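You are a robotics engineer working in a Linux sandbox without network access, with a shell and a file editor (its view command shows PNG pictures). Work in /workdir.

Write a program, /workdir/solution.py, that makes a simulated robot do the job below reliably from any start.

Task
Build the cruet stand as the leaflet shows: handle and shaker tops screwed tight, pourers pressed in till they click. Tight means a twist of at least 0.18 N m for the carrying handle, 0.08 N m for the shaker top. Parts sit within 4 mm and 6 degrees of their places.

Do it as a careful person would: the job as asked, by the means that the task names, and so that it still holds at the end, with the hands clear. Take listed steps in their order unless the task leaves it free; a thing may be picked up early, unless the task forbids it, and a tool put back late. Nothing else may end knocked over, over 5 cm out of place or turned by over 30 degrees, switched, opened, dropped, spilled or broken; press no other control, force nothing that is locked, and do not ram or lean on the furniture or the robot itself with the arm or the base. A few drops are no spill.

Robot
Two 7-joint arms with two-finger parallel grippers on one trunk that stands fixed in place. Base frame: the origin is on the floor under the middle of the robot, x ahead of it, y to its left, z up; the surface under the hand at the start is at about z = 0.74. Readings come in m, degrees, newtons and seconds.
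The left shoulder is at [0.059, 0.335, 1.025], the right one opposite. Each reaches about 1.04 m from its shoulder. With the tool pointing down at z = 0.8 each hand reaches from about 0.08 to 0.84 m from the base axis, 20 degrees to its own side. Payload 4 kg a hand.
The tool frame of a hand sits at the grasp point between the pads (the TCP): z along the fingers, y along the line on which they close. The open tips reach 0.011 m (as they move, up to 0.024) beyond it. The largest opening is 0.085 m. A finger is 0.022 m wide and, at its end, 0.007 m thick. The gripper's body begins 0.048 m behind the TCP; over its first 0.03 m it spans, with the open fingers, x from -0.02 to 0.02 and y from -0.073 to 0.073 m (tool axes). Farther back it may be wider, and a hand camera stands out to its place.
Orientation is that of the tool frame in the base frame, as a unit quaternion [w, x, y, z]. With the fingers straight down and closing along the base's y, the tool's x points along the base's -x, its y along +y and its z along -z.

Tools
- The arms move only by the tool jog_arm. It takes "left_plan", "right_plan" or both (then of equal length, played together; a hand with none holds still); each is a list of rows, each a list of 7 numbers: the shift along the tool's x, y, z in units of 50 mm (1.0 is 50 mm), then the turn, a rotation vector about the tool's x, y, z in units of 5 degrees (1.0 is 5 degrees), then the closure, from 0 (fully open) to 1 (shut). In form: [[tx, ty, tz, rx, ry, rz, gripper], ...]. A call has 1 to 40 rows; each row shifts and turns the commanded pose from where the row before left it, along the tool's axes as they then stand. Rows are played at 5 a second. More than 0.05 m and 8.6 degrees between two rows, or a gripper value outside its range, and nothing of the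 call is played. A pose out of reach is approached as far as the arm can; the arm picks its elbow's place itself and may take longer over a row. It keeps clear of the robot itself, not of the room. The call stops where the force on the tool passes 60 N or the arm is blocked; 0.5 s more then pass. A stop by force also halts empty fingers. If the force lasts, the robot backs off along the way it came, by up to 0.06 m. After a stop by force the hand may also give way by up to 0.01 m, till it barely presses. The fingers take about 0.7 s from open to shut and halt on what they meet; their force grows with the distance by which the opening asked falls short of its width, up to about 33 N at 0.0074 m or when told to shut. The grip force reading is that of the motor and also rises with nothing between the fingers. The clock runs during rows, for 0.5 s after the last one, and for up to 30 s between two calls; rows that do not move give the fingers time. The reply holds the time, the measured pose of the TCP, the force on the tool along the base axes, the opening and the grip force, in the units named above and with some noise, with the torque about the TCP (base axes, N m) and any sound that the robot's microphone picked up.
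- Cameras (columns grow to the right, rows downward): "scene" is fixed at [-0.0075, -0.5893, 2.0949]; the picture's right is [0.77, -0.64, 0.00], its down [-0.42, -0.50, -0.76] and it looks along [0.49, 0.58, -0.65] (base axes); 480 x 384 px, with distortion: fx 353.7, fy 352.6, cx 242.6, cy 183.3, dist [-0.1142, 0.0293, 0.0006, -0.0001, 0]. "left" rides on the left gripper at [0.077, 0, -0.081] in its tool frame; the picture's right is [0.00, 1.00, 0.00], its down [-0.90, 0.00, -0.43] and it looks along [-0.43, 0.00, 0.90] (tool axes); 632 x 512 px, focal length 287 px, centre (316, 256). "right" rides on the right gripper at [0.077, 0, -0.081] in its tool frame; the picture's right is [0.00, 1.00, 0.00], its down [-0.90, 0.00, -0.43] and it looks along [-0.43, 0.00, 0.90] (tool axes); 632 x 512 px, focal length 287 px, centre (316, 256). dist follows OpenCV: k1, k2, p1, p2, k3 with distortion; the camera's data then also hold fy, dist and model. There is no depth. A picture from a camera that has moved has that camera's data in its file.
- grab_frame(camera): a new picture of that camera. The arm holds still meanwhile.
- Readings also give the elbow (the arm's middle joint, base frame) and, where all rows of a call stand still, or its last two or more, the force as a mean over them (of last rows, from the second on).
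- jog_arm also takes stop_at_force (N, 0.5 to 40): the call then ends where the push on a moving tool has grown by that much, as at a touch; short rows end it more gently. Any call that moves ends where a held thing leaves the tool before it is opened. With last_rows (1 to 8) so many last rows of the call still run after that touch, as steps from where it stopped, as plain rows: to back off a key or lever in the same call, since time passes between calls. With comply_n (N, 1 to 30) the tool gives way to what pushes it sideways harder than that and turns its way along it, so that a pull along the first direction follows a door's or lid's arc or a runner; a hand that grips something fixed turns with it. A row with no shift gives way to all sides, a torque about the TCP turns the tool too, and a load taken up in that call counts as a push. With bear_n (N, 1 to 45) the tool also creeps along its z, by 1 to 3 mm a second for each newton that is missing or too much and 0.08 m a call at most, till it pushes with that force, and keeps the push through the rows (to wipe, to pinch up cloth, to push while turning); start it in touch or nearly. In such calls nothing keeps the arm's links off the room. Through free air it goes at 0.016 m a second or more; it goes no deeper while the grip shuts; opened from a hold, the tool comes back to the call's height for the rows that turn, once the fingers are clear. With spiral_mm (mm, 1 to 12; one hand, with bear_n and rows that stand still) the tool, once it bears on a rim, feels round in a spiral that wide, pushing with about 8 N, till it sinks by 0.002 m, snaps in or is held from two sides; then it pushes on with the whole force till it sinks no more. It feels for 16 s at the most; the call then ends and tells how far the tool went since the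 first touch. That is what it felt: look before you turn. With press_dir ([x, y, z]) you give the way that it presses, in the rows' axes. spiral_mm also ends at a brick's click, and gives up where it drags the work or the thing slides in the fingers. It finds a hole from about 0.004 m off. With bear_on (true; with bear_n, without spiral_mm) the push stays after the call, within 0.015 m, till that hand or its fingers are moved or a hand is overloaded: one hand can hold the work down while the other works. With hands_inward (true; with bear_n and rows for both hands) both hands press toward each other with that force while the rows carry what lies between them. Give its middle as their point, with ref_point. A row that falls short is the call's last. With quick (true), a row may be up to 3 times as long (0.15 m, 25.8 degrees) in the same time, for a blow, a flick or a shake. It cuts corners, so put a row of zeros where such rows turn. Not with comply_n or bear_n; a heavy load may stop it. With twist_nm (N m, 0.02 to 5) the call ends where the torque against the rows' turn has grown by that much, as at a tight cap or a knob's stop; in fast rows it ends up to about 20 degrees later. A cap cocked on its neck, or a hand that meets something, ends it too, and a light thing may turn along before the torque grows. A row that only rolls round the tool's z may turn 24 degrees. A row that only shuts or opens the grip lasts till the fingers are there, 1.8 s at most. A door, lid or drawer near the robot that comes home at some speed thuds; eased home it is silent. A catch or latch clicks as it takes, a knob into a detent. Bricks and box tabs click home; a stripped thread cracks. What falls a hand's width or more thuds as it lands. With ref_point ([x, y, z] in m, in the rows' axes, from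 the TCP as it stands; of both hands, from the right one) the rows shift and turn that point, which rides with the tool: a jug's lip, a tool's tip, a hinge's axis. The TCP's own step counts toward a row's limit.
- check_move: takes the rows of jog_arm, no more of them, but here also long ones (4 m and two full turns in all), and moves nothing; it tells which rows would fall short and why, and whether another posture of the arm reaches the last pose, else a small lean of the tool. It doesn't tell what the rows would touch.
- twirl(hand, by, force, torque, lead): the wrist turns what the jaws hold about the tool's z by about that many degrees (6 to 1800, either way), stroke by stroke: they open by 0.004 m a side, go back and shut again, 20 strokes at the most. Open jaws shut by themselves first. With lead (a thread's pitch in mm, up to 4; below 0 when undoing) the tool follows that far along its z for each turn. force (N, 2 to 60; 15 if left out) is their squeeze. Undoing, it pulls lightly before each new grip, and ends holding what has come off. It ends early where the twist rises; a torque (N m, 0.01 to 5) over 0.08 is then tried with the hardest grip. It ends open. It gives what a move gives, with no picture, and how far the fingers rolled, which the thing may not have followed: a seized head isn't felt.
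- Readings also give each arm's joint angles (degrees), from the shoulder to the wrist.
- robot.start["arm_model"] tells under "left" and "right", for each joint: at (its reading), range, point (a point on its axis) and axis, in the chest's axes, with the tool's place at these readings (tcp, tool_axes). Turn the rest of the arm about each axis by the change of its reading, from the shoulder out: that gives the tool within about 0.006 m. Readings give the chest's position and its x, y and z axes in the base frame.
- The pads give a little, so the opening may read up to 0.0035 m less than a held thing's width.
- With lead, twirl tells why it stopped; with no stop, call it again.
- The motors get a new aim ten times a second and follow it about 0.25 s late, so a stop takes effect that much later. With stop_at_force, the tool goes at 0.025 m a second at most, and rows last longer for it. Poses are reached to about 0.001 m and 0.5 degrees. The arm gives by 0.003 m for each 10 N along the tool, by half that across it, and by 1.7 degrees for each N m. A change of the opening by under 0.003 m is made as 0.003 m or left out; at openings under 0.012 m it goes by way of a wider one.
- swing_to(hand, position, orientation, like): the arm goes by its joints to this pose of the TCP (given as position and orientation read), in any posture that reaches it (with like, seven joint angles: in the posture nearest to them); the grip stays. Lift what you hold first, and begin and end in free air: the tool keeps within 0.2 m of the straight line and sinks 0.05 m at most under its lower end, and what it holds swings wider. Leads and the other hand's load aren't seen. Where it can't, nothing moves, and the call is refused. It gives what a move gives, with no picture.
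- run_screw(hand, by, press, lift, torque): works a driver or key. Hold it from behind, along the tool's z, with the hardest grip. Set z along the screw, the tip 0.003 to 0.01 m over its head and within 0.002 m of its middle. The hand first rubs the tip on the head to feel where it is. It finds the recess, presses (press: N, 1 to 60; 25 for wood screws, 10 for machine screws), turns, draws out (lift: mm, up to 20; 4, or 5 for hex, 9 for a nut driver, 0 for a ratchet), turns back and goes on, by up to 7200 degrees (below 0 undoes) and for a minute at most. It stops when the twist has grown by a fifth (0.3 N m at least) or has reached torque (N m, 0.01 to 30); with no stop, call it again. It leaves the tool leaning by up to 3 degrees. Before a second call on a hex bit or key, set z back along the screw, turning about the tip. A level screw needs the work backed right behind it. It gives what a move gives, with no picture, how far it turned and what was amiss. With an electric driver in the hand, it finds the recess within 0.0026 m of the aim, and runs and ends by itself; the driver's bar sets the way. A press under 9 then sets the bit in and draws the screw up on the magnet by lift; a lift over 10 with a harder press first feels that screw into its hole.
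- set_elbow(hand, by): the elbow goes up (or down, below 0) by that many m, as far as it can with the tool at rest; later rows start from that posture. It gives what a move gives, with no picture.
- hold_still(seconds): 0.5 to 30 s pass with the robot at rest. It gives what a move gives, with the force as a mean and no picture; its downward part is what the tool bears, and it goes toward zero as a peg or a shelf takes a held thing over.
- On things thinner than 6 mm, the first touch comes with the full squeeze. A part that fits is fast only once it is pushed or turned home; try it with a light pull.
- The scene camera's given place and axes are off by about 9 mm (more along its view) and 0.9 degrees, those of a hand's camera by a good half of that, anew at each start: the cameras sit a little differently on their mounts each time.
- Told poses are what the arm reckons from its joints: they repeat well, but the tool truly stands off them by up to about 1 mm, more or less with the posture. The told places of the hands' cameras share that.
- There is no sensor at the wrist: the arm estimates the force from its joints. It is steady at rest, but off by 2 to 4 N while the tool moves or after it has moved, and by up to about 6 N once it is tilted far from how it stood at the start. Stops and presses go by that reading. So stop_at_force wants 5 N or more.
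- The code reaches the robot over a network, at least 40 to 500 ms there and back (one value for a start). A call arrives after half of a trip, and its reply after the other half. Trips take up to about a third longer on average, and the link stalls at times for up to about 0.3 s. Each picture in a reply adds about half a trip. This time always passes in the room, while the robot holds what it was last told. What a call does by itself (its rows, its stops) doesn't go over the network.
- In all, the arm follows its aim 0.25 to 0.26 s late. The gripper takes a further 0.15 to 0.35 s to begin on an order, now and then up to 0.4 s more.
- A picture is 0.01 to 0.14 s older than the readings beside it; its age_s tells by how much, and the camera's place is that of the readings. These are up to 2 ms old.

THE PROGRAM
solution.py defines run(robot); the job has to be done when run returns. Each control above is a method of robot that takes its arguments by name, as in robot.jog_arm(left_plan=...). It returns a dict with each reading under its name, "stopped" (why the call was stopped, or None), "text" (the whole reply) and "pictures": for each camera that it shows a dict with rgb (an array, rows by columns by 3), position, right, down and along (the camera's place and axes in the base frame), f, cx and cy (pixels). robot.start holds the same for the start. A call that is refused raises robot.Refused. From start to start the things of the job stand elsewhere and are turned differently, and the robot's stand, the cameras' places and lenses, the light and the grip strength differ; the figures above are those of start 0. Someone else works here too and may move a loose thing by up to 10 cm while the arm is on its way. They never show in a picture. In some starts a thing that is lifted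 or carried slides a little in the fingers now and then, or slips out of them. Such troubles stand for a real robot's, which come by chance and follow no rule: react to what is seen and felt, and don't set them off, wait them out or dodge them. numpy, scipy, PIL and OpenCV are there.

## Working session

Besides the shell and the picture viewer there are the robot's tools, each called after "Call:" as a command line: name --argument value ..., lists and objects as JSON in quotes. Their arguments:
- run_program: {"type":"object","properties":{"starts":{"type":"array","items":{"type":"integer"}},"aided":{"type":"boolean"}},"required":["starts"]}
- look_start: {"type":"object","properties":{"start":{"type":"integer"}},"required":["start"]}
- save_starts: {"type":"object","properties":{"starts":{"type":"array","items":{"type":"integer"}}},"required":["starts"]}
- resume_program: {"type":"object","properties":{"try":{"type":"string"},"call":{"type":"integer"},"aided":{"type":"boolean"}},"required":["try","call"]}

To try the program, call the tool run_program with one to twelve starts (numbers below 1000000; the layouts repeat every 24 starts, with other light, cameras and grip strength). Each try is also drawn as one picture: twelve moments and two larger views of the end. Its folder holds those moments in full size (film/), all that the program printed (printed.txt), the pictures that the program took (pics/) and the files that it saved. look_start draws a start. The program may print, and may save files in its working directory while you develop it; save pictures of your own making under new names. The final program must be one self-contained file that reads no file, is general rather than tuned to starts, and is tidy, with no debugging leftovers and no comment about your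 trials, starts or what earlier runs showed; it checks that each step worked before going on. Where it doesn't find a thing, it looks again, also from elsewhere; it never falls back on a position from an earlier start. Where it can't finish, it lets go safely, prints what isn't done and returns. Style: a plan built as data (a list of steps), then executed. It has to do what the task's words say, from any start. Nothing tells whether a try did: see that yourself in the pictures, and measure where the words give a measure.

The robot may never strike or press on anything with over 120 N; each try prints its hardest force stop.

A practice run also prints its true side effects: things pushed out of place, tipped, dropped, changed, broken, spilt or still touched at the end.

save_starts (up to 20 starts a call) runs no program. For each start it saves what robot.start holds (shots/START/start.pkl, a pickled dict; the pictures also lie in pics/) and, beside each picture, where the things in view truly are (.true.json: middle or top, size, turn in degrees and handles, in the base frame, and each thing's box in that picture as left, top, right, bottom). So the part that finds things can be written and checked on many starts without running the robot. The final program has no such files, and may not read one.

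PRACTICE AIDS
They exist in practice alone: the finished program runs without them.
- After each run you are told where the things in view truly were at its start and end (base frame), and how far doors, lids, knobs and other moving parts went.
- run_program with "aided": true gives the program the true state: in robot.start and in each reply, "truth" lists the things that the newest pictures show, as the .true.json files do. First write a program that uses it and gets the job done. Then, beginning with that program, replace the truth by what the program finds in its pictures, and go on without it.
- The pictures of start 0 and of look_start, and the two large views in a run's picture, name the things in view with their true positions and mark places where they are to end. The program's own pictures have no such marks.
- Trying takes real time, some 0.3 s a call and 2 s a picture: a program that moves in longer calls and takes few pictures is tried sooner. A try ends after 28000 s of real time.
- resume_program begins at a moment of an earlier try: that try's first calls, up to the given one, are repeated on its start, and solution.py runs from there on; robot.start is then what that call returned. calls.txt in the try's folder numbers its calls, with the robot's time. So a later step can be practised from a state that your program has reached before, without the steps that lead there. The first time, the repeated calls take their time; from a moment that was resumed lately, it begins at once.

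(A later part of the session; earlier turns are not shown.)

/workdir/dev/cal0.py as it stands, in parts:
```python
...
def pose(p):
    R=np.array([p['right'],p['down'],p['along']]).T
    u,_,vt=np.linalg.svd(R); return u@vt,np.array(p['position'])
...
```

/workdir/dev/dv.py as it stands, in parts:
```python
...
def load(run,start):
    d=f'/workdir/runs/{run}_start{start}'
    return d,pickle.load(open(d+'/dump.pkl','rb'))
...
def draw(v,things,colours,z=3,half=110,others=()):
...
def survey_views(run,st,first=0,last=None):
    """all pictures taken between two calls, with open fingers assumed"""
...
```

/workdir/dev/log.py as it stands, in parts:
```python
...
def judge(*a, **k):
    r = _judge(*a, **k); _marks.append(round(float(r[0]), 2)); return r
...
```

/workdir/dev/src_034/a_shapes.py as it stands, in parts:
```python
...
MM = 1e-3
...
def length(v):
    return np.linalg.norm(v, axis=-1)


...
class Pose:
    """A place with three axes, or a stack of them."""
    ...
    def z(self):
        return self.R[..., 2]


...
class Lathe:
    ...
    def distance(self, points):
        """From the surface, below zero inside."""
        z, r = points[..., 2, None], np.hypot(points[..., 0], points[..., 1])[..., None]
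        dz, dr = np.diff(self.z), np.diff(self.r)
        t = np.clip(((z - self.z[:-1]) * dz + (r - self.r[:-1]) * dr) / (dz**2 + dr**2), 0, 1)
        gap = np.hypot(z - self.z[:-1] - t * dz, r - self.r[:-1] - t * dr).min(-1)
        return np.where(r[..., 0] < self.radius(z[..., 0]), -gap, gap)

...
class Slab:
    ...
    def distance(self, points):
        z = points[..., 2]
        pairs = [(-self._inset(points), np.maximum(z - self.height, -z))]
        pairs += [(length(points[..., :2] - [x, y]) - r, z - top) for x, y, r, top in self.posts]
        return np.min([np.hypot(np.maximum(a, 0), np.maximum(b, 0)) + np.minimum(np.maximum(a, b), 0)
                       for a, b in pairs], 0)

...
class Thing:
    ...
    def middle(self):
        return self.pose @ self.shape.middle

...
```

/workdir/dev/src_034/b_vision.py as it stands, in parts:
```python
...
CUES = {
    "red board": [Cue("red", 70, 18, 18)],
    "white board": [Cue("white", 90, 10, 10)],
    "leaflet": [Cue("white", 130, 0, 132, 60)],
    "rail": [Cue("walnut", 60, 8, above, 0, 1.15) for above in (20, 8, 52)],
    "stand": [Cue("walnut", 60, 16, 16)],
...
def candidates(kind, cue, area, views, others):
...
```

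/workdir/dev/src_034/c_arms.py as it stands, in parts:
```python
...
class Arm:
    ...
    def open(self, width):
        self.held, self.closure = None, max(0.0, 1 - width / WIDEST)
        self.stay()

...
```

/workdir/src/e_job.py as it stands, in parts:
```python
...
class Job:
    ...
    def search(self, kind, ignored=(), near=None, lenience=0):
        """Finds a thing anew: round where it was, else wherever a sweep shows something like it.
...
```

```bash
cd /workdir && sed -n 150,448p src/b_vision.py
```

```text
    points, tangents = thing.pose @ points, tangents @ thing.pose.R.T
    near = [other for other in others if other is not thing and length(np.cross(
        other.middle - thing.middle, unit(view.eye - thing.middle))) < other.shape.reach + thing.shape.reach]
    seen = view.shows(points, near)
    return points[seen], tangents[seen]


def refine(thing, views, others, leeway, axes, anchor):
    """Fits the thing's outline to the views. leeway is how far it may lie from the anchor: mm along
    and degrees about the axes. Returns the fitted thing and how much of it is confirmed."""
    stiffness = np.kron(np.eye(2), axes) / np.r_[np.array(leeway[:3]) * MM, np.radians(leeway[3:])]
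    stiffness = stiffness @ stiffness.T
    moved = np.r_[thing.middle - anchor.middle, Rotation.from_matrix(thing.pose.R @ anchor.pose.R.T).as_rotvec()]
    thing, confirmed = Thing(thing.kind, thing.pose), 0
    for reach in (5, 3, 2, 2):
        found, middle = [], thing.middle
        for view in views:
            points, tangents = visible_outline(thing, view, others)
            if len(points) > 8:
                shift, merit, slope = view.edges(points, tangents, reach)
                found.append(np.c_[shift, merit, slope, np.cross(points - middle, slope)])
        if not found:
            return thing, 0
        found = np.vstack(found)
        shift, merit, slope, step = found[:, 0], found[:, 1], found[:, 2:], np.zeros(6)
        for spread in (1, 0.6, 0.4, 0.3):
            weight = merit**2 / (1 + ((shift - slope @ step) / (spread * reach))**2)**2 / 4
            step = np.linalg.solve(slope.T * weight @ slope + stiffness,
                                   slope.T @ (weight * shift) - stiffness @ moved)
        moved += step
        thing.pose = thing.pose.turned(step[3:], middle).shifted(step[:3])
        confirmed = np.mean(merit * np.exp(-0.5 * (shift - slope @ step)**2))
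    return thing, confirmed


# ---------------------------------------------------------------- finding things

NEAR_CORNER = 0.28, -0.7


@dataclass
class Cue:
    """A blob that gives a thing away: its paint, its radius, its station on the thing's axis, its
    height above the floor (all mm), the tilt of that axis, and the mark that such a find needs."""
    paint: str
    radius: float
    station: float
    above: float
    tilt: float = 0
    pass_mark: float = 0.9


CUES = {
    "red board": [Cue("red", 70, 18, 18)],
    "white board": [Cue("white", 90, 10, 10)],
    "leaflet": [Cue("white", 130, 0, 132, 60)],
    "rail": [Cue("walnut", 60, 8, above, 0, 1.15) for above in (20, 8, 52)],
    "stand": [Cue("walnut", 60, 16, 16)],
    "oil cruet": [Cue("green", 22, 75, 75, 0, 0.8), Cue("green", 22, 35, 25, 90, 0.95)],
    "vinegar cruet": [Cue("brown", 22, 75, 75, 0, 0.8), Cue("brown", 22, 35, 25, 90, 0.95)],
    "pot": [Cue("blue", 14, 42, 42), Cue("blue", 14, 27, 14, 90, 1)],
    "pepper shaker": [Cue("black", 16, 56, 56), Cue("black", 17, 30, 18, 90)],
    "salt shaker": [Cue("black", 9, 66, 66, 0, 0.65), Cue("white", 17, 30, 18, 90, 1.1)],
    "handle": [Cue("walnut", 15, 114, 114), Cue("walnut", 15, 114, 15, 90), Cue("chrome", 12, 9, 13, 90)],
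    "top": [Cue("chrome", 14, 15, 15, 0, 0.75), Cue("chrome", 14, 2, 15, 180, 1), Cue("chrome", 14, 8, 15, 90, 1.2)],
    "pourer": [Cue("chrome", 10, 24, 12, 0, 0.8), Cue("chrome", 10, 24, 24, 0, 0.95),
               Cue("black", 6, 6, 10.5, 90), Cue("chrome", 10, 18, 10.5, 90)],
}


@cache
def templates(kind):
    """Samples of the outline, of the faces and from beside them, for each angle of view."""
    shape, table = SHAPES[kind], []
    for slant in steps(0, 180, 6) if isinstance(shape, Lathe) else [0]:
        eye = shape.middle + turn(Y, slant) @ UP * (0.3 if slant else 30)
        groups = np.hstack(shape.outline(eye)), *shape.faces(eye)
        table.append([rows[np.int32(steps(0, len(rows), len(rows) / count + 1e-9))]
                      for rows, count in zip(groups, (40, 20, 12))])
    return [np.float32(group) for group in zip(*table)]


def sight(kind, points, views, others):
    """For each view, how much it counts for things of this kind at these points."""
    ranges = np.array([length(points - view.eye) for view in views])
    if isinstance(SHAPES[kind], Slab):
        return (ranges < 0.55) / ranges**2
    weights = np.array([view.shows(points, others) for view in views]) * (ranges < 0.65) / ranges**2
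    return weights * (weights >= np.sort(weights, 0)[-7:][:1])


def agreement(kind, feet, axes, views, weights, sharp):
    """How well each of many poses agrees with the views: in its edges, in the paint of its faces,
    and in that paint not going on beside it."""
    shape, (outline, faces, beside) = SHAPES[kind], templates(kind)
    groups = np.repeat(np.eye(3, dtype=np.float32), [t.shape[1] for t in (outline, faces, beside)], 0)
    total, counts = np.zeros((len(feet), 3)), np.tile(3 * groups.sum(0), (len(feet), 1))
    for view, weight in zip(views, weights):
        seen = np.flatnonzero(weight)
        if not len(seen):
            continue
        R, row = axes[seen], np.zeros(len(seen), int)
        if isinstance(shape, Lathe):
            ray = view.eye - feet[seen] - R @ shape.middle
            R, row = frame(R[..., 2], ray), np.minimum(angle(R[..., 2], ray) // 6, 29).astype(int)
        to_image = np.float32(view.matrix @ R).transpose(0, 2, 1)
        points = np.concatenate([outline[..., :3], faces[..., :3], beside[..., :3]], 1)[row] @ to_image
        points += np.float32((feet[seen] - view.eye) @ view.matrix.T)[:, None]
        pixels = points[..., :2] / np.maximum(points[..., 2:], 1e-3)
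        index, count, (grains, paints) = view.index(pixels), outline.shape[1], view.maps
        tangents = outline[row, :, 3:] @ to_image
        u, v = np.moveaxis(tangents[..., :2] - pixels[:, :count] * tangents[..., 2:], -1, 0)
        grain = grains[sharp][index[:, :count]]
        edges = (grain[..., 0] * (u * u - v * v) + grain[..., 1] * (2 * u * v)) / (u * u + v * v + 1e-9)
        colours = paints[np.int32(np.c_[faces[..., 3], beside[..., 3]])[row], index[:, count:]]
        free = view.free.ravel()[index] * np.float32(weight[seen, None])
        total[seen] += (np.c_[edges / 127, colours / np.float32(255)] * free) @ groups
        counts[seen] += free @ groups
    return total / counts


def floor_under(points, things):
    height = np.full(points.shape[:-1], TABLE)
    for thing in things:
        if thing.kind in ("red board", "white board", "stand", "rail"):
            local = (points[..., :2] - thing.pose.p[:2]) @ thing.pose.R[:2, :2]
            above = (abs(local) < thing.shape.half + 3 * MM).all(-1)
            height = np.where(above, np.maximum(height, thing.middle[2]), height)
    return height


def blobs(cue, area, views, others, peaks, cells):
    """Places in the area (low and high corner) that look like the cue: so many that stand out most
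    from what is round them, and so many of the most alike."""
    cell = np.clip(cue.radius / 3, 3, 20) * MM
    grid = np.stack(np.meshgrid(*[steps(low, high, cell) for low, high in zip(*np.maximum(area, NEAR_CORNER))]), -1)
    grid = np.dstack([grid, floor_under(grid, others) + cue.above * MM])
    total, weights = np.zeros(grid.shape[:2]), np.full(grid.shape[:2], 4.0)
    for view in views:
        pixels, depth = view.project(grid)
        index = view.index(pixels)
        weight = view.free.ravel()[index] / depth[..., 0]**2
        total += weight * view.maps[1][PAINTS[cue.paint].index][index]
        weights += weight
    near, wide = (cv2.GaussianBlur(total / weights, (0, 0), k * cue.radius * MM / cell) for k in (0.5, 1.4))
    contrast, found = near - wide, []
    for merit, count in ((contrast * (contrast == cv2.dilate(contrast, np.ones((3, 3)))), peaks),
                         (near - 0.3 * wide, cells)):
        spots = grid.reshape(-1, 3)[np.argsort(-merit.ravel())[:4 * count]]
        for thing in others:
            spots = spots[thing.distance(spots) > 0.3 * min(cue.radius, 15) * MM]
        found.append(spots[:count])
    return np.vstack(found)


def leeway_of(thing):
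    if thing.kind == "leaflet":
        return 20, 20, 0.5, 0.2, 0.2, 5
    return (8, 8, 0.4, 0.05, 0.05, 5) if abs(thing.pose.z[2]) > 0.999 else (8, 8, 4, 5, 5, 8)


def climb(kind, cue, spots, axes, weights, views, others):
    """Shifts and turns poses stepwise about the cue's spot to where they agree best with the views,
    dropping the poorer ones on the way. Returns the best few that differ."""
    flat, lying = isinstance(SHAPES[kind], Slab), cue.tilt == 90
    moves, stride = np.eye(5)[[0, 1] + [2, 3] * lying + [4] * (flat or lying)], (16 if flat else 5) * MM
    for share in (0, 1, 1, 0.6, 0.6, 0.4, 0.4, 0.25) + flat * (0.12, 0.12):
        tried = np.vstack([np.zeros(5), moves, -moves])[:None if share else 1] * share
        spots = (spots[:, None] + stride * tried[:, :3] @ frame(UP, axes[..., 0]).transpose(0, 2, 1)).reshape(-1, 3)
        axes = (turn(UP, 8 * tried[:, 4]) @ axes[:, None] @ turn(X, 8 * tried[:, 3])).reshape(-1, 3, 3)
        if not lying:
            spots[:, 2] = floor_under(spots, others) + cue.above * MM
        feet, sharp = spots - axes[..., 2] * cue.station * MM, int(0 < stride * share < 2.5 * MM)
        marks = agreement(kind, feet, axes, views, np.repeat(weights, len(tried), 1), sharp)
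        merit = (marks @ [2 - 0.8 * sharp, 0.5, -0.3]).reshape(-1, len(tried))
        chosen = (np.arange(len(merit)) * len(tried) + merit.argmax(1))[np.argsort(-merit.max(1))]
        bins = np.round(np.c_[spots[chosen, :2] / stride, 4 * axes[chosen, :2, 0]])
        unlike = np.sort(np.unique(bins, axis=0, return_index=True)[1])
        chosen = chosen[unlike[:max(20, int(0.75 * len(merit))) if share else 150]]
        spots, feet, axes, weights = spots[chosen], feet[chosen], axes[chosen], weights[:, chosen // len(tried)]
    found, merit = [], merit.ravel()[chosen]
    for i in np.flatnonzero(merit >= merit[0] - 0.3):
        if all(length(feet[i] - thing.pose.p) > 6 * MM for thing in found):
            found.append(Thing(kind, Pose(feet[i], axes[i])))
    return found


def shake_up(thing, views, others):
    """Tries a lying thing end for end, and slid along and tipped."""
    cue = Cue("", 0, thing.shape.height / 2 / MM, 0, 90)
    level = frame(thing.pose.z, np.cross(UP, thing.pose.z))
    variants = [(thing.middle + slide * thing.pose.z + lift * UP, level @ turn(X, tip) @ turn(Y, flip))
                for slide in steps(-15 * MM, 15 * MM, 6 * MM) for lift in (0, 6 * MM)
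                for tip in (-14, 0, 14) for flip in (0, 180)]
    spots, axes = map(np.array, zip(*variants))
    weights = np.repeat(sight(thing.kind, thing.middle[None], views, others), len(spots), 1)
    return climb(thing.kind, cue, spots, axes, weights, views, others)[:2]


def candidates(kind, cue, area, views, others):
    flat, lying = isinstance(SHAPES[kind], Slab), cue.tilt == 90
    yaws = steps(*{"leaflet": (-120, -60), "red board": (-90, 90)}.get(kind, (0, 360)), 12 if flat or lying else 360)
    seeds = blobs(cue, area, views, others, 0 if flat else 50, 0 if lying else 4000 // len(yaws))
    if not len(seeds):
        return []
    axes = np.tile(turn(UP, yaws) @ turn(X, cue.tilt), (len(seeds), 1, 1))
    weights = np.repeat(sight(kind, seeds, views, others), len(yaws), 1)
    found = climb(kind, cue, np.repeat(seeds, len(yaws), 0), axes, weights, views, others)
    if lying:
        apart = [a for i, a in enumerate(found) if all(length(a.middle - b.middle) > 0.03 for b in found[:i])]
        found = [variant for thing in apart[:6] for variant in shake_up(thing, views, others)]
    return found[:12 if lying else 8]


def mark_of(thing, views, others, confirmed):
    """How well the views bear the thing out; a true find makes about 1.2."""
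    weights = sight(thing.kind, thing.middle[None], views, others)
    edges, paint, beside = agreement(thing.kind, thing.pose.p[None], thing.pose.R[None], views, weights, 1)[0]
    return confirmed + 1.2 * edges + 0.5 * paint - 0.3 * beside - 2 * max(0, 0.3 - paint)


def best_views(thing, views, others):
    return [view for view, weight in zip(views, sight(thing.kind, thing.middle[None], views, others)) if weight]


def judge(thing, views, others, leeway=None, axes=np.eye(3), anchor=None):
    """Fits the thing to the views that show it best; returns its mark and the fitted thing."""
    others = [other for other in others if other is not thing]
    views = best_views(thing, views, others)
    if not views:
        return 0, thing
    thing, confirmed = refine(thing, views, others, leeway or leeway_of(thing), axes, anchor or thing)
    return mark_of(thing, views, others, confirmed), thing


def jiggle(thing, views, leeway, axes=np.eye(3)):
    """The thing where it agrees best with the views, among poses scattered within the leeway."""
    spread, best = np.r_[np.array(leeway[:3]) * MM, np.radians(leeway[3:])], np.zeros((1, 6))
    weights = np.full((len(views), len(SCATTER) + 1), 20.0)
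    for share in (1, 0.5, 0.25, 0.12):
        moves = np.vstack([best[0], np.resize(best, SCATTER.shape) + share * spread * SCATTER])
        R = Rotation.from_rotvec(moves[:, 3:] @ axes.T).as_matrix() @ thing.pose.R
        feet = thing.middle + moves[:, :3] @ axes.T - R @ thing.shape.middle
        merit = agreement(thing.kind, feet, R, views, weights, int(share < 0.3)) @ [1.6, 0.5, -0.3]
        order = np.argsort(0.05 * length(moves / spread) - merit)
        best = moves[order[:10]]
    return Thing(thing.kind, Pose(feet[order[0]], R[order[0]]))


def refit(thing, views, others, leeway, axes=np.eye(3)):
    """The best fit from the thing's pose, or from one round it that does clearly better."""
    kept, moved = (judge(trial, views, others, leeway, axes, thing)
                   for trial in (thing, jiggle(thing, views, leeway, axes)))
    return moved if moved[0] > kept[0] + 0.05 else kept


def at_rest(thing, others):
    """A lying thing, lowered and tipped till it bears on what is under it."""
    stations = steps(0, thing.shape.height, 2 * MM)
    radii = thing.shape.radius(stations)
    balance = np.average(stations, weights=radii**2)
    level, centre = unit(thing.pose.z * [1, 1, 0]), thing.pose @ (balance * UP)
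    tips = np.arcsin(thing.pose.z[2]) + np.radians(steps(-8, 8, 0.4))[:, None]
    along = (stations - balance) * np.cos(tips) + radii * np.sin(tips)
    below = radii * np.cos(tips) - (stations - balance) * np.sin(tips)
    heights = (floor_under(centre + along[..., None] * level, others) + below).max(1)
    axis = level * np.cos(tips[heights.argmin()]) + UP * np.sin(tips[heights.argmin()])
    return Thing(thing.kind, Pose(np.r_[centre[:2], heights.min()] - balance * axis, frame(axis, thing.pose.R[:, 0])))


def right_way_round(thing, views, others):
    """The thing, or the same end for end where the two look alike. Of a lying thing, the edges
    in which they differ count most."""
    if not thing.lies and thing.kind != "top":
        return thing
    flip = Pose(2 * (thing.shape.belly if thing.lies else thing.shape.middle), turn(X, 180))
    fits = [judge(Thing(thing.kind, pose), views, others) for pose in (thing.pose, thing.pose @ flip)]
    views, marks = best_views(thing, views, others), []
    for (mark, fit), (_, rival) in zip(fits, fits[::-1]):
        merits = [np.zeros(10)]
        for view in views:
            points, tangents = visible_outline(fit, view, others)
            if (own := rival.distance(points) > 3 * MM).any():
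                shift, merit, _ = view.edges(points[own], tangents[own], 2)
                merits.append(merit * np.exp(-0.5 * shift**2))
        marks.append(mark + 1.5 * thing.lies * np.concatenate(merits).mean())
    return fits[1][1] if marks[1] > marks[0] else thing


def find(kind, area, views, others, lenience=0):
    """The best find of this kind in the area, or None."""
    finds = []
    for cue in CUES[kind]:
        for candidate in candidates(kind, cue, area, views, others):
            mark, thing = judge(candidate, views, others)
            if all(other.distance(thing.middle) > 0 or isinstance(other.shape, Slab) for other in others):
                finds.append((mark - cue.pass_mark, thing))
    margin, thing = max(finds, key=lambda found: found[0], default=(-1, None))
    return judge(right_way_round(thing, views, others), views, others)[1] if margin >= -lenience else None
```

```bash
cd /workdir && cp solution.py dev/forced_035.py && cp dev/final_candidate.py solution.py && sed -n 20,70p dev/dv.py; sed -n 1,150p src/b_vision.py | grep -n "class View" -A62; grep -n "class Camera" -A16 src/b_vision.py; ls runs/035_start303/pics | sed -n '1,4p;200,204p'; ls runs/035_start303/pics | wc -l; nproc
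```

```text
    f=f[0]
    rgb=cv2.imread(f)[...,::-1].copy()
    p,R=info['told']; L=info['lens']
    pic=dict(rgb=rgb,position=p,right=R[:,0],down=R[:,1],along=R[:,2],f=L[0,0],cx=L[0,2]+.5,cy=L[1,2]+.5)
    tool=Pose(*info['tool'])
    v=View(pic,Camera(Pose(*info['mount']),info['tint']),[tool@corners(b) for b in hand_boxes(info['width'])[:7]])
    v.tool=tool; v.truth=info['truth']; v.call=info['call']; v.side=info['side']; v.width=info['width']
    return v
def load(run,start):
    d=f'/workdir/runs/{run}_start{start}'
    return d,pickle.load(open(d+'/dump.pkl','rb'))
def unpack(d,e):
    things=[Thing(k,Pose(p,R)) for k,p,R in e['things']]
    return things, things[e['i']], [view_of(d,i) for i in e['views']]
def centre(th): return th.pose @ (np.array([0,0,{'stand':.034,'rail':.004,'red board':.016,'white board':.005}.get(th.kind, th.shape.height/2)]))
def err(th,truth):
    c=centre(th); T=[t for t in truth if _N.get(t['name'])==th.kind]
    if not T: return np.full(3,np.nan),None
    t=min(T,key=lambda t:length(c-t['centre'])); return (c-t['centre'])*1e3,t
def draw(v,things,colours,z=3,half=110,others=()):
    c=v.project(things[0].middle)[0]
    x0,y0=int(np.clip(c[0]-half,0,632-2*half)),int(np.clip(c[1]-half,0,512-2*half))
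    im=cv2.resize(v.rgb[y0:y0+2*half,x0:x0+2*half,::-1],None,fx=z,fy=z,interpolation=cv2.INTER_CUBIC)
    for th,col in zip(things,colours):
        pts=visible_outline(th,v,others)[0]
        for u in v.project(pts)[0]:
            cv2.circle(im,(int((u[0]-x0+.5)*z),int((u[1]-y0+.5)*z)),1,col,-1)
    return im
def survey_views(run,st,first=0,last=None):
    """all pictures taken between two calls, with open fingers assumed"""
    d,D=load(run,st); infos={v['side']:v for e in D for v in e['views'] if 'side' in v}
    calls=[int(l.split()[0]) for l in open(d+'/calls.txt') if 'grab_frame' in l]
    steps_=[e for e in D if e['tag']=='step']; last=last or steps_[1]['call']; arms=dict(zip(('left','right'),steps_[1]['arms']))
    fs=sorted([f for f in glob.glob(d+'/pics/*.png') if '/000_' not in f],key=lambda f:int(f.split('/')[-1].split('_')[0])); out=[]
    i0=next(iter(infos.values())); cam=Pose(*i0['tool']).inverse()@Pose(*i0['told'])
    for f,c in zip(fs,calls):
        if not first<=c<=last: continue
        j=json.load(open(f[:-4]+'.json')); side='left' if 'left' in f.split('/')[-1] else 'right'
        pic=dict(j,rgb=cv2.imread(f)[...,::-1].copy()); tool=camera_pose(pic)@cam.inverse(); a=arms[side]
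        v=View(pic,Camera(Pose(a[0],a[1]),a[2]),[tool@corners(b) for b in hand_boxes(.085)[:7]]); v.call=c; v.tool=tool; out.append(v)
    return out,[Thing(k,Pose(p,R)) for k,p,R in steps_[1]['things']]
27:class View:
28-    """A picture, less what the boxes round the fingers cover."""
29-
30-    def __init__(self, picture, camera, boxes):
31-        self.rgb, self.told, self.lens = picture["rgb"], camera_pose(picture), lens(picture)
32-        self.adopt(camera)
33-        self.free = np.ones(self.rgb.shape[:2], np.uint8)
34-        self.free = cv2.erode(self.without(boxes).free, np.ones((5, 5), np.uint8), borderValue=0)
35-
36-    def without(self, bodies):
37-        """The view less what the bodies cover; each is given by points round it."""
38-        view = copy(self)
39-        view.free = self.free.copy()
40-        for points in bodies:
41-            outline = np.clip(self.project(points)[0], -2e4, 2e4)
42-            cv2.fillConvexPoly(view.free, cv2.convexHull(np.int32(outline)), 0)
43-        return view
44-
45-    def adopt(self, camera):
46-        pose = self.told @ camera.mount
47-        self.eye, self.matrix, self.tint = pose.p, self.lens @ pose.R.T, camera.tint
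48-
49-    def carry(self, change):
50-        """Takes the viewpoint along with the hand, to go on showing what the hand holds."""
51-        self.eye, self.matrix = change @ self.eye, self.matrix @ change.R.T
52-
53-    def project(self, points):
54-        h = (points - self.eye) @ self.matrix.T
55-        depth = np.maximum(h[..., 2:], 1e-3)
56-        return h[..., :2] / depth, depth
57-
58-    def index(self, pixels):
59-        """Where the pixels lie in a flattened map; those outside come to lie on its rim."""
60-        rows, columns = self.free.shape
61-        u, v = np.clip(pixels[..., 0] + 0.5, 0, columns - 1), np.clip(pixels[..., 1] + 0.5, 0, rows - 1)
62-        return v.astype(np.int32) * columns + u.astype(np.int32)
63-
64-    def shows(self, points, things=()):
65-        seen = self.free.ravel()[self.index(self.project(points)[0])] > 0
66-        for thing in things:
67-            seen &= ~thing.hides(points, self.eye)
68-        return seen
69-
70-    @cached_property
71-    def maps(self):
72-        """Flattened maps: of the edges' direction, blurred much and little, and of each paint."""
73-        zoom = np.clip(0.3 / (self.eye[2] - TABLE), 1, 2)
74-        smooth = cv2.GaussianBlur(self.rgb * np.float32(self.tint), (0, 0), 0.7 * zoom)
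75-        tone = np.log(smooth + 25)
76-        du, dv = (cv2.Sobel(tone, -1, *order, scale=zoom / 8) for order in ((1, 0), (0, 1)))
77-        uu, vv, uv = (np.einsum("ijk,ijk->ij", a, b) for a, b in ((du, du), (dv, dv), (du, dv)))
78-        grain = np.dstack([vv - uu, -2 * uv]) / (uu + vv + 0.07**2)[..., None]
79-        grains = [np.int8(127 * cv2.GaussianBlur(grain, (0, 0), blur * zoom)).reshape(-1, 2) for blur in (2.5, 0.8)]
80-        red, green, blue = np.log(smooth + 8).reshape(-1, 3).T
81-        looks = (red + green + blue) / 3, red - green, blue - green
82-        paints = [np.exp(-0.5 * sum(((a - m) / s)**2 for a, m, s in zip(looks, paint.mean, paint.spread)))
83-                  for paint in PAINTS.values()]
84-        busy = cv2.GaussianBlur(np.sqrt(uu + vv), (0, 0), 2.5 * zoom).ravel()
85-        paints[PAINTS["chrome"].index] *= busy**2 / (busy**2 + 0.05**2)
86-        return grains, np.uint8(255 * np.array(paints))
87-
88-    def edges(self, points, tangents, reach):
89-        """For each model edge: how far across it the picture has one (pixels), how strong that is,
21:class Camera:
22-    """How a hand's camera sits off its told place, and the tint that evens out its colours."""
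23-    mount: Pose = field(default_factory=lambda: Pose(np.zeros(3)))
24-    tint: tuple = (1, 1, 1)
25-
26-
27-class View:
28-    """A picture, less what the boxes round the fingers cover."""
29-
30-    def __init__(self, picture, camera, boxes):
31-        self.rgb, self.told, self.lens = picture["rgb"], camera_pose(picture), lens(picture)
32-        self.adopt(camera)
33-        self.free = np.ones(self.rgb.shape[:2], np.uint8)
34-        self.free = cv2.erode(self.without(boxes).free, np.ones((5, 5), np.uint8), borderValue=0)
35-
36-    def without(self, bodies):
37-        """The view less what the bodies cover; each is given by points round it."""
000_left.json
000_left.png
000_right.json
000_right.png
1217_right.png
1219_right.json
1219_right.png
1222_right.json
1222_right.png
1668
2
```

```bash
cd /workdir/dev && cat > k1.py <<'E'
from dv import *
import re
def episodes(run,st,kind='top'):
    d,D=load(run,st); L=open(d+'/log.txt').read().split('\n')
    for i,l in enumerate(L):
        if f'SEARCH {kind}' in l:
            c=int(re.search(r'#(\d+)',l)[1]); near=np.array(l.split('[')[1].strip(' ]').split(),float)*MM if '[' in l else None
            e=[e for e in D if e['tag']!='step' and e['views'][-1]['call']<=c][-1]
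            yield c,near,[Thing(k,Pose(p,R)) for k,p,R in e['things']]
def percue(kind,area,views,others):
    out=[]
    for cue in CUES[kind]:
        fits=[judge(c,views,others) for c in candidates(kind,cue,area,views,others)]
        out.append(sorted([f for f in fits if all(o.distance(f[1].middle)>0 or isinstance(o.shape,Slab) for o in others)],key=lambda f:-f[0]))
    return out
if __name__=='__main__':
  rows=[]
  for run,st,c0,truth in [('035',300,1099,(415,241)),('035',300,1008,(470,-269)),('035',303,936,(350,-320)),('035',303,1594,(350,-320)),('035',301,828,(511,-212)),('035',301,890,(511,-212))]:
    c,near,things=[e for e in episodes(run,st) if e[0]==c0][0]
    views=survey_views(run,st,c,c+40)[0][:5]; truth=np.array(truth)*MM
    tops=[t for t in things if t.kind=='top']; th=min(tops,key=lambda t:t.middle[2]); others=[t for t in things if t is not th]
    res=percue('top',(near[:2]-.17,near[:2]+.17),views,others); best=[]
    for cue,fits in zip(CUES['top'],res):
        at=[f for f in fits if length(f[1].middle[:2]-truth)<.02]; off=[f for f in fits if f not in at]
        print(st,c,cue.tilt,'at',[(round(m,2),(t.middle*1e3).round().tolist(),t.pose.z.round(1).tolist()) for m,t in at[:2]],'off',[round(m,2) for m,t in off[:2]])
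        best+= [at[0][1]] if at else []
    rows.append(np.hstack([draw(v,best[-1:],[(0,255,0)],z=3,half=40,others=others) for v in views]))
  cv2.imwrite('/workdir/v/a.png',np.vstack(rows))
E
time python3 k1.py
```

```text
300 1099 0 at [(np.float64(0.6), [414.0, 241.0, 749.0], [-0.0, 0.0, 1.0])] off [np.float64(0.46), np.float64(0.4)]
300 1099 180 at [(np.float64(0.62), [414.0, 239.0, 748.0], [0.0, 0.0, -1.0])] off [np.float64(0.45), np.float64(0.38)]
300 1099 90 at [(np.float64(0.93), [414.0, 241.0, 756.0], [-0.0, -1.0, -0.1]), (np.float64(0.75), [415.0, 243.0, 757.0], [0.1, 1.0, -0.2])] off [np.float64(0.52), np.float64(0.5)]
300 1008 0 at [(np.float64(1.03), [471.0, -269.0, 749.0], [-0.0, 0.0, 1.0])] off []
300 1008 180 at [(np.float64(1.22), [471.0, -270.0, 748.0], [0.0, -0.0, -1.0])] off []
300 1008 90 at [(np.float64(0.91), [471.0, -267.0, 756.0], [0.2, 0.6, -0.8]), (np.float64(0.91), [469.0, -270.0, 758.0], [-0.0, -0.6, 0.8])] off [np.float64(0.59), np.float64(0.56)]
303 936 0 at [(np.float64(0.65), [350.0, -320.0, 749.0], [-0.0, -0.0, 1.0])] off [np.float64(0.57), np.float64(0.41)]
303 936 180 at [(np.float64(0.62), [350.0, -324.0, 748.0], [0.0, 0.0, -1.0])] off [np.float64(0.48), np.float64(0.37)]
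303 936 90 at [(np.float64(0.8), [350.0, -323.0, 755.0], [-0.1, -1.0, -0.1]), (np.float64(0.76), [354.0, -323.0, 756.0], [0.1, 1.0, -0.3])] off [np.float64(0.67), np.float64(0.62)]
303 1594 0 at [(np.float64(0.59), [351.0, -319.0, 749.0], [-0.0, 0.0, 1.0])] off [np.float64(0.6), np.float64(0.43)]
303 1594 180 at [(np.float64(0.56), [353.0, -326.0, 748.0], [-0.0, -0.0, -1.0])] off [np.float64(0.55), np.float64(0.45)]
303 1594 90 at [(np.float64(0.95), [351.0, -320.0, 755.0], [0.0, 1.0, 0.0]), (np.float64(0.83), [351.0, -324.0, 756.0], [-0.0, -1.0, -0.0])] off [np.float64(0.68), np.float64(0.63)]
301 828 0 at [(np.float64(0.78), [511.0, -212.0, 749.0], [0.0, -0.0, 1.0])] off [np.float64(0.49), np.float64(0.39)]
301 828 180 at [(np.float64(0.71), [515.0, -215.0, 748.0], [0.0, -0.0, -1.0])] off [np.float64(0.48), np.float64(0.45)]
301 828 90 at [(np.float64(0.95), [510.0, -216.0, 755.0], [0.4, -0.9, -0.1]), (np.float64(0.73), [510.0, -215.0, 756.0], [-0.5, 0.9, 0.2])] off []
301 890 0 at [(np.float64(0.79), [515.0, -204.0, 748.0], [0.0, 0.0, 1.0]), (np.float64(0.75), [512.0, -211.0, 749.0], [0.0, -0.0, 1.0])] off [np.float64(0.52), np.float64(0.49)]
301 890 180 at [(np.float64(0.79), [514.0, -206.0, 748.0], [-0.0, 0.0, -1.0])] off [np.float64(0.54), np.float64(0.52)]
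301 890 90 at [(np.float64(0.84), [515.0, -216.0, 751.0], [0.7, -0.6, -0.3]), (np.float64(0.8), [514.0, -214.0, 752.0], [-0.7, 0.5, 0.6])] off [np.float64(0.73), np.float64(0.72)]
real	0m14.045s
user	0m13.591s
sys	0m0.280s
```

View /workdir/v/a.png

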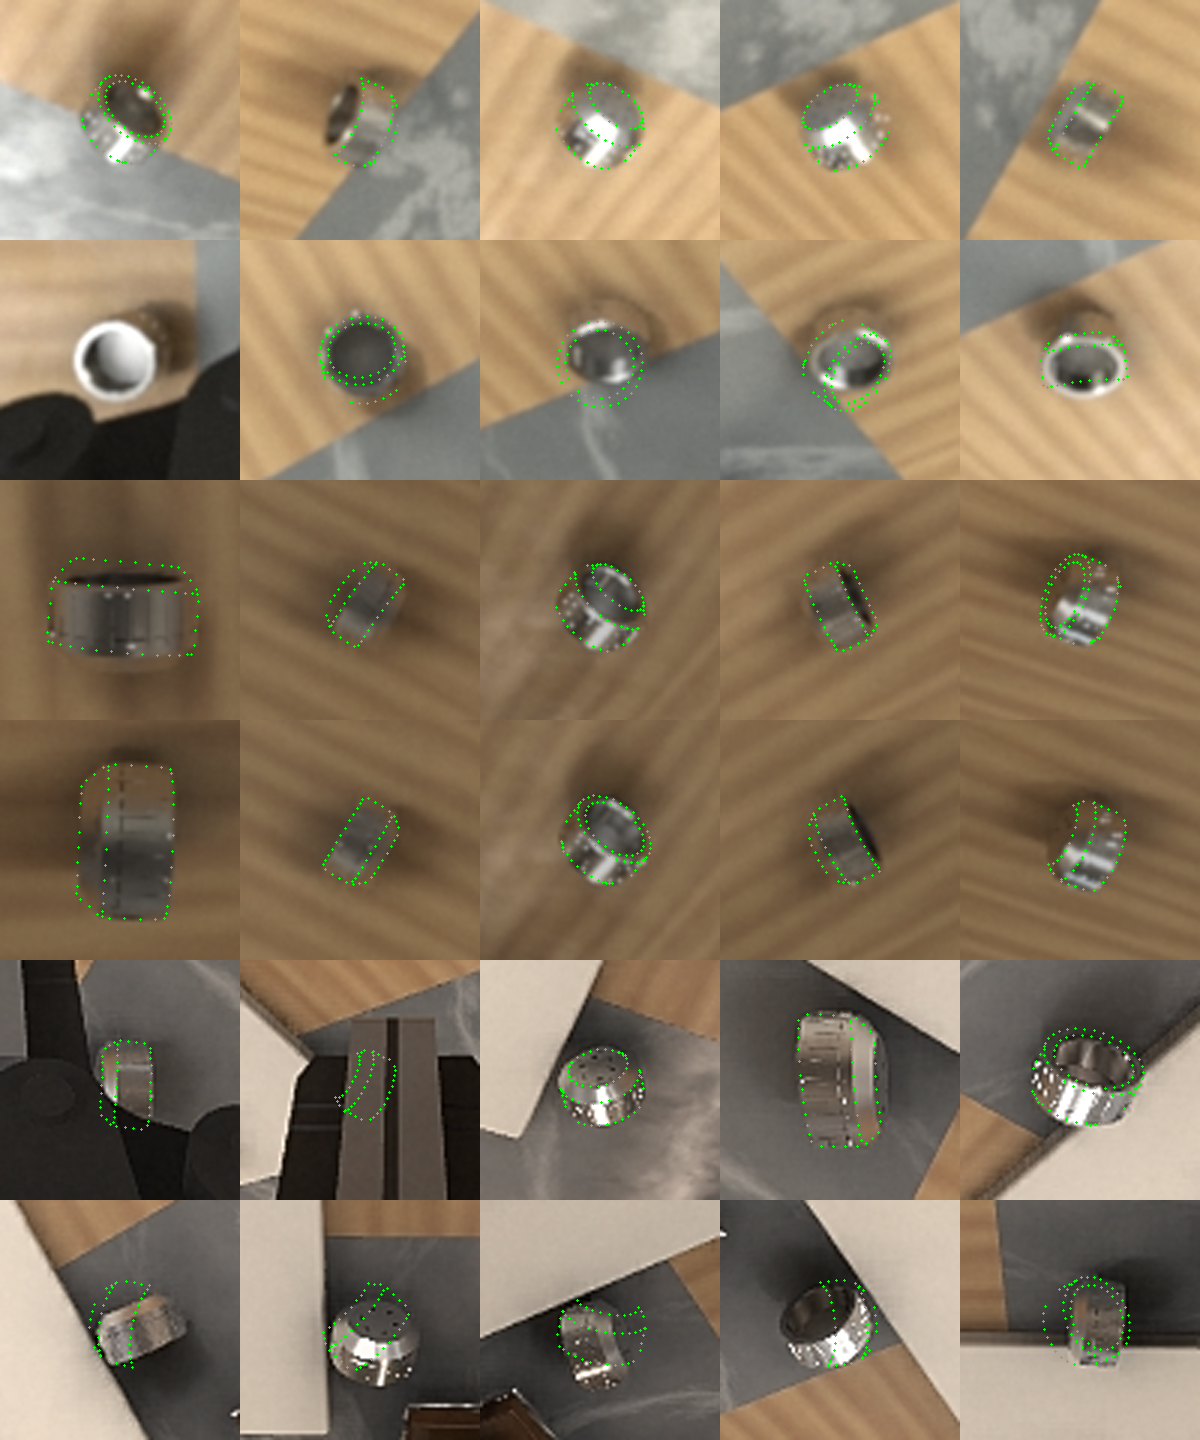

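```bash
cd /workdir && sed -n 108,195p src/a_shapes.py; sed -n 232,325p src/a_shapes.py
```

```text
def line(first, last, stride, sweep):
    """The poses on the straight way, so many m and degrees apart at most."""
    axis, tilt = np.cross(first.z, last.z), angle(first.z, last.z)
    roll = twist(turn(axis, tilt) @ first.R[:, 0], last.R[:, 0], last.z)
    count = int(np.ceil(max(1, length(last.p - first.p) / stride, np.hypot(tilt, roll) / sweep)))
    t = np.arange(1, count + 1) / count
    return Pose(first.p + t[:, None] * (last.p - first.p), turn(axis, t * tilt) @ first.R @ turn(UP, t * roll))


# ---------------------------------------------------------------- shapes

class Lathe:
    """A turned part, given from foot to top as (height, radius, paint from there on) in mm.
    An edge shows at a sharp corner, and at a point given within a straight stretch."""

    def __init__(self, *profile):
        self.z, self.r = np.array([corner[:2] for corner in profile]).T * MM
        self.height, self.reach = self.z[-1], self.z[-1] / 2 + self.r.max() / 2
        self.middle, self.belly = self.height / 2 * UP, self.z[self.r == self.r.max()].mean() * UP
        self.normals = unit(np.c_[np.diff(self.z), -np.diff(self.r)])
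        paints = [corner[2] for corner in profile[:-1]]
        limbs, rings, skin = [], [], []
        for i, paint in enumerate(paints):
            z, r, dz, dr = self.z[i], self.r[i], *np.diff([self.z, self.r])[:, i]
            for t in steps(0, 1, 3 * MM / np.hypot(dz, dr)):
                if dz > 0:
                    limbs += [(z + t * dz, r + t * dr, dr / dz, side) for side in (-1, 1)]
                skin += [(z + t * dz, r + t * dr, a, i, PAINTS[paint].index)
                         for a in steps(-np.pi, np.pi, 3 * MM / (r + t * dr))]
            if i and (paint != paints[i - 1] or not 0.8 <= self.normals[i] @ self.normals[i - 1] < 0.9999):
                rings += [(z, r, a, i) for a in steps(-np.pi, np.pi, 3 * MM / r)]
        self.limbs, self.rings, self.skin = (np.array(rows).T for rows in (limbs, rings, skin))
        self.around = np.c_[self.skin[1] * np.cos(self.skin[2]),
                            self.skin[1] * np.sin(self.skin[2]), self.skin[0]]

    def radius(self, z):
        return np.interp(z, self.z, self.r)

    def distance(self, points):
        """From the surface, below zero inside."""
        z, r = points[..., 2, None], np.hypot(points[..., 0], points[..., 1])[..., None]
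        dz, dr = np.diff(self.z), np.diff(self.r)
        t = np.clip(((z - self.z[:-1]) * dz + (r - self.r[:-1]) * dr) / (dz**2 + dr**2), 0, 1)
        gap = np.hypot(z - self.z[:-1] - t * dz, r - self.r[:-1] - t * dr).min(-1)
        return np.where(r[..., 0] < self.radius(z[..., 0]), -gap, gap)

    def hides(self, points, eye):
        ray = eye - points
        nearest = -np.sum(points[:, :2] * ray[:, :2], 1) / (np.sum(ray[:, :2]**2, 1) + 1e-12)
        t = np.c_[(self.z - points[:, 2:]) / (ray[:, 2:] + 1e-9), nearest, 1.5 * MM / length(ray)]
        limit = np.c_[np.tile(self.r, (len(t), 1)), self.radius(points[:, 2:] + t[:, -2:] * ray[:, 2:])]
        off = length(points[:, None, :2] + t[..., None] * ray[:, None, :2])
        return ((t > 1e-3) & (t < 1) & (off < limit - 0.4 * MM)).any(1)

    def _facing(self, band, z, r, a, eye):
        out, up = self.normals[band.astype(int)].T
        return (out * (eye[0] * np.cos(a) - r) + up * (eye[2] - z)) / length(eye - self.middle)

    def outline(self, eye):
        """Points and directions of the edges that show from the eye. Faces seen at a grazing
        angle mirror what lies behind them, so their edges are left out, the more from afar."""
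        spin = frame(UP, eye)
        eye = eye @ spin
        z, r, slope, side = self.limbs
        cos = (r + slope * (eye[2] - z)) / (eye[0] + 1e-9)
        sin = side * np.sqrt(np.maximum(1 - cos**2, 0))
        points, tangents = [np.c_[r * cos, r * sin, z]], [np.c_[slope * cos, slope * sin, side**2]]
        z, r, a, band = self.rings
        points = np.vstack(points + [np.c_[r * np.cos(a), r * np.sin(a), z]])
        tangents = np.vstack(tangents + [np.c_[-np.sin(a), np.cos(a), 0 * a]])
        facing = np.maximum(self._facing(band, z, r, a, eye), self._facing(band - 1, z, r, a, eye))
        across = length(np.cross(unit(tangents), unit(eye - points)))[:len(cos)]
        grazing = 0.37 if length(eye - self.middle) > 0.22 else 0.18
        keep = np.r_[(abs(cos) < 0.95) & (across > grazing), facing > grazing] & ~self.hides(points, eye)
        return points[keep] @ spin.T, tangents[keep] @ spin.T

    def faces(self, eye):
        """Rows of (point, paint): on the surface that shows from the eye, and just beside it."""
        spin = frame(UP, eye)
        eye = eye @ spin
        z, r, a, band, paint = self.skin
        keep = (self._facing(band, z, r, a, eye) > 0.55) & ~self.hides(self.around, eye)
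        beside = np.c_[0 * r, np.sign(a) * (r + 4 * MM), z][self.normals[band.astype(int), 0] > 0.9]
        return (np.c_[self.around[keep] @ spin.T, paint[keep]],
                np.c_[beside @ spin.T, paint[self.normals[band.astype(int), 0] > 0.9]])


        t = (self.height - points[:, 2:]) / (eye[2] - points[:, 2:])
        return (t[:, 0] > 2e-3) & (self._inset(points + t * (eye - points)) > -0.5 * MM)

    def outline(self, eye):
        edges = np.vstack([self.edges, self.skirt[self._inset(self.skirt[:, :3] + (
            eye - self.skirt[:, :3]) * self.height / eye[2]) < -1.5 * MM]])
        return edges[:, :3], edges[:, 3:]

    def faces(self, eye):
        beside = self.skirt[:, :3] * np.r_[1 + 10 * MM / self.half, 1] + self.middle
        return [np.c_[points, np.full(len(points), self.paint)] for points in (self.top, beside)]


@dataclass
class Paint:
    """Mean and spread of log brightness, log red/green and log blue/green."""
    index: int
    mean: tuple
    spread: tuple


PAINTS = {name: Paint(i, *look) for i, (name, look) in enumerate({
    "green": ((4.5, -0.26, -0.55), (0.6, 0.16, 0.2)),
    "brown": ((4.5, 0.57, -0.4), (0.5, 0.13, 0.11)),
    "white": ((5.5, 0.06, -0.14), (0.36, 0.07, 0.09)),
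    "black": ((3.7, 0.07, -0.1), (0.58, 0.11, 0.11)),
    "blue": ((4.4, -0.08, 0.16), (0.7, 0.13, 0.16)),
    "red": ((4.5, 0.72, -0.19), (0.6, 0.14, 0.08)),
    "walnut": ((4.25, 0.34, -0.33), (0.36, 0.11, 0.16)),
    "birch": ((4.85, 0.17, -0.35), (0.4, 0.08, 0.12)),
    "chrome": ((4.9, 0.07, -0.11), (0.9, 0.09, 0.09)),
}.items())}


def cruet(paint):
    return Lathe((0, 0, paint), (0, 23, paint), (52, 23, "white"), (59, 23, paint), (62, 23, paint),
                 (70, 21.5, paint), (77, 19, paint), (84, 15, paint), (89, 10.7, paint),
                 (112, 10.7, paint), (112, 5.7, "black"), (112, 0))


def shaker(paint):
    return Lathe((0, 0, paint), (0, 16.5, paint), (56, 16.5, paint), (58, 14.5, paint),
                 (58, 11.8, paint), (66, 11.8, paint), (66, 9, "black"), (66, 0))


RAIL_HOLES = [(-48, 26, 24.2), (48, 26, 24.2), (-52, -33, 17.5), (52, -33, 17.5), (0, -35, 15),
              (0, 26, 4.5), (-26, -9, 3.3), (26, -9, 3.3)]
SHAPES = {
    "red board": Slab((240, 190, 18), "red", posts=[(55, -60, 3.2, 30)]),
    "white board": Slab((240, 200, 10), "white"),
    "leaflet": Slab((420, 305, 3), "white"),
    "stand": Slab((160, 120, 16), "walnut", posts=[(0, 26, 12.5, 44), (0, 26, 3.8, 68),
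                                                   (-26, -9, 6, 44), (26, -9, 6, 44)]),
    "rail": Slab((160, 120, 8), "walnut", holes=RAIL_HOLES),
    "oil cruet": cruet("green"),
    "vinegar cruet": cruet("brown"),
    "salt shaker": shaker("white"),
    "pepper shaker": shaker("black"),
    "pot": Lathe((0, 0, "blue"), (0, 14, "blue"), (54, 14, "blue"), (54, 10.5, "birch"),
                 (62, 7, "birch"), (65, 3, "birch"), (66, 0)),
    "handle": Lathe((0, 0, "chrome"), (0, 12.5, "chrome"), (18, 12.5, "chrome"), (24, 5, "chrome"),
                    (100, 5, "walnut"), (100, 8, "walnut"), (107, 15, "walnut"),
                    (121, 15, "walnut"), (127, 10, "walnut"), (127, 0)),
    "pourer": Lathe((0, 0, "black"), (0, 5, "black"), (12, 5, "chrome"), (12, 10.5, "chrome"),
                    (22, 10.5, "chrome"), (26, 3.7, "chrome"), (52, 2.2, "chrome"), (52, 0)),
    "top": Lathe((0, 0, "chrome"), (0, 12, "chrome"), (0, 15, "chrome"), (12, 15, "chrome"),
                 (17, 11, "chrome"), (17, 0)),
}


@dataclass(eq=False)
class Thing:
    kind: str
    pose: Pose

    @property
    def shape(self):
        return SHAPES[self.kind]

    @property
    def middle(self):
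        return self.pose @ self.shape.middle

    @property
    def lies(self):
        return isinstance(self.shape, Lathe) and abs(self.pose.z[2]) < 0.7

    def distance(self, points):
        return self.shape.distance(self.pose.inverse() @ points)

    def hides(self, points, eye):
        back = self.pose.inverse()
        return self.shape.hides(back @ points, back @ eye)
```

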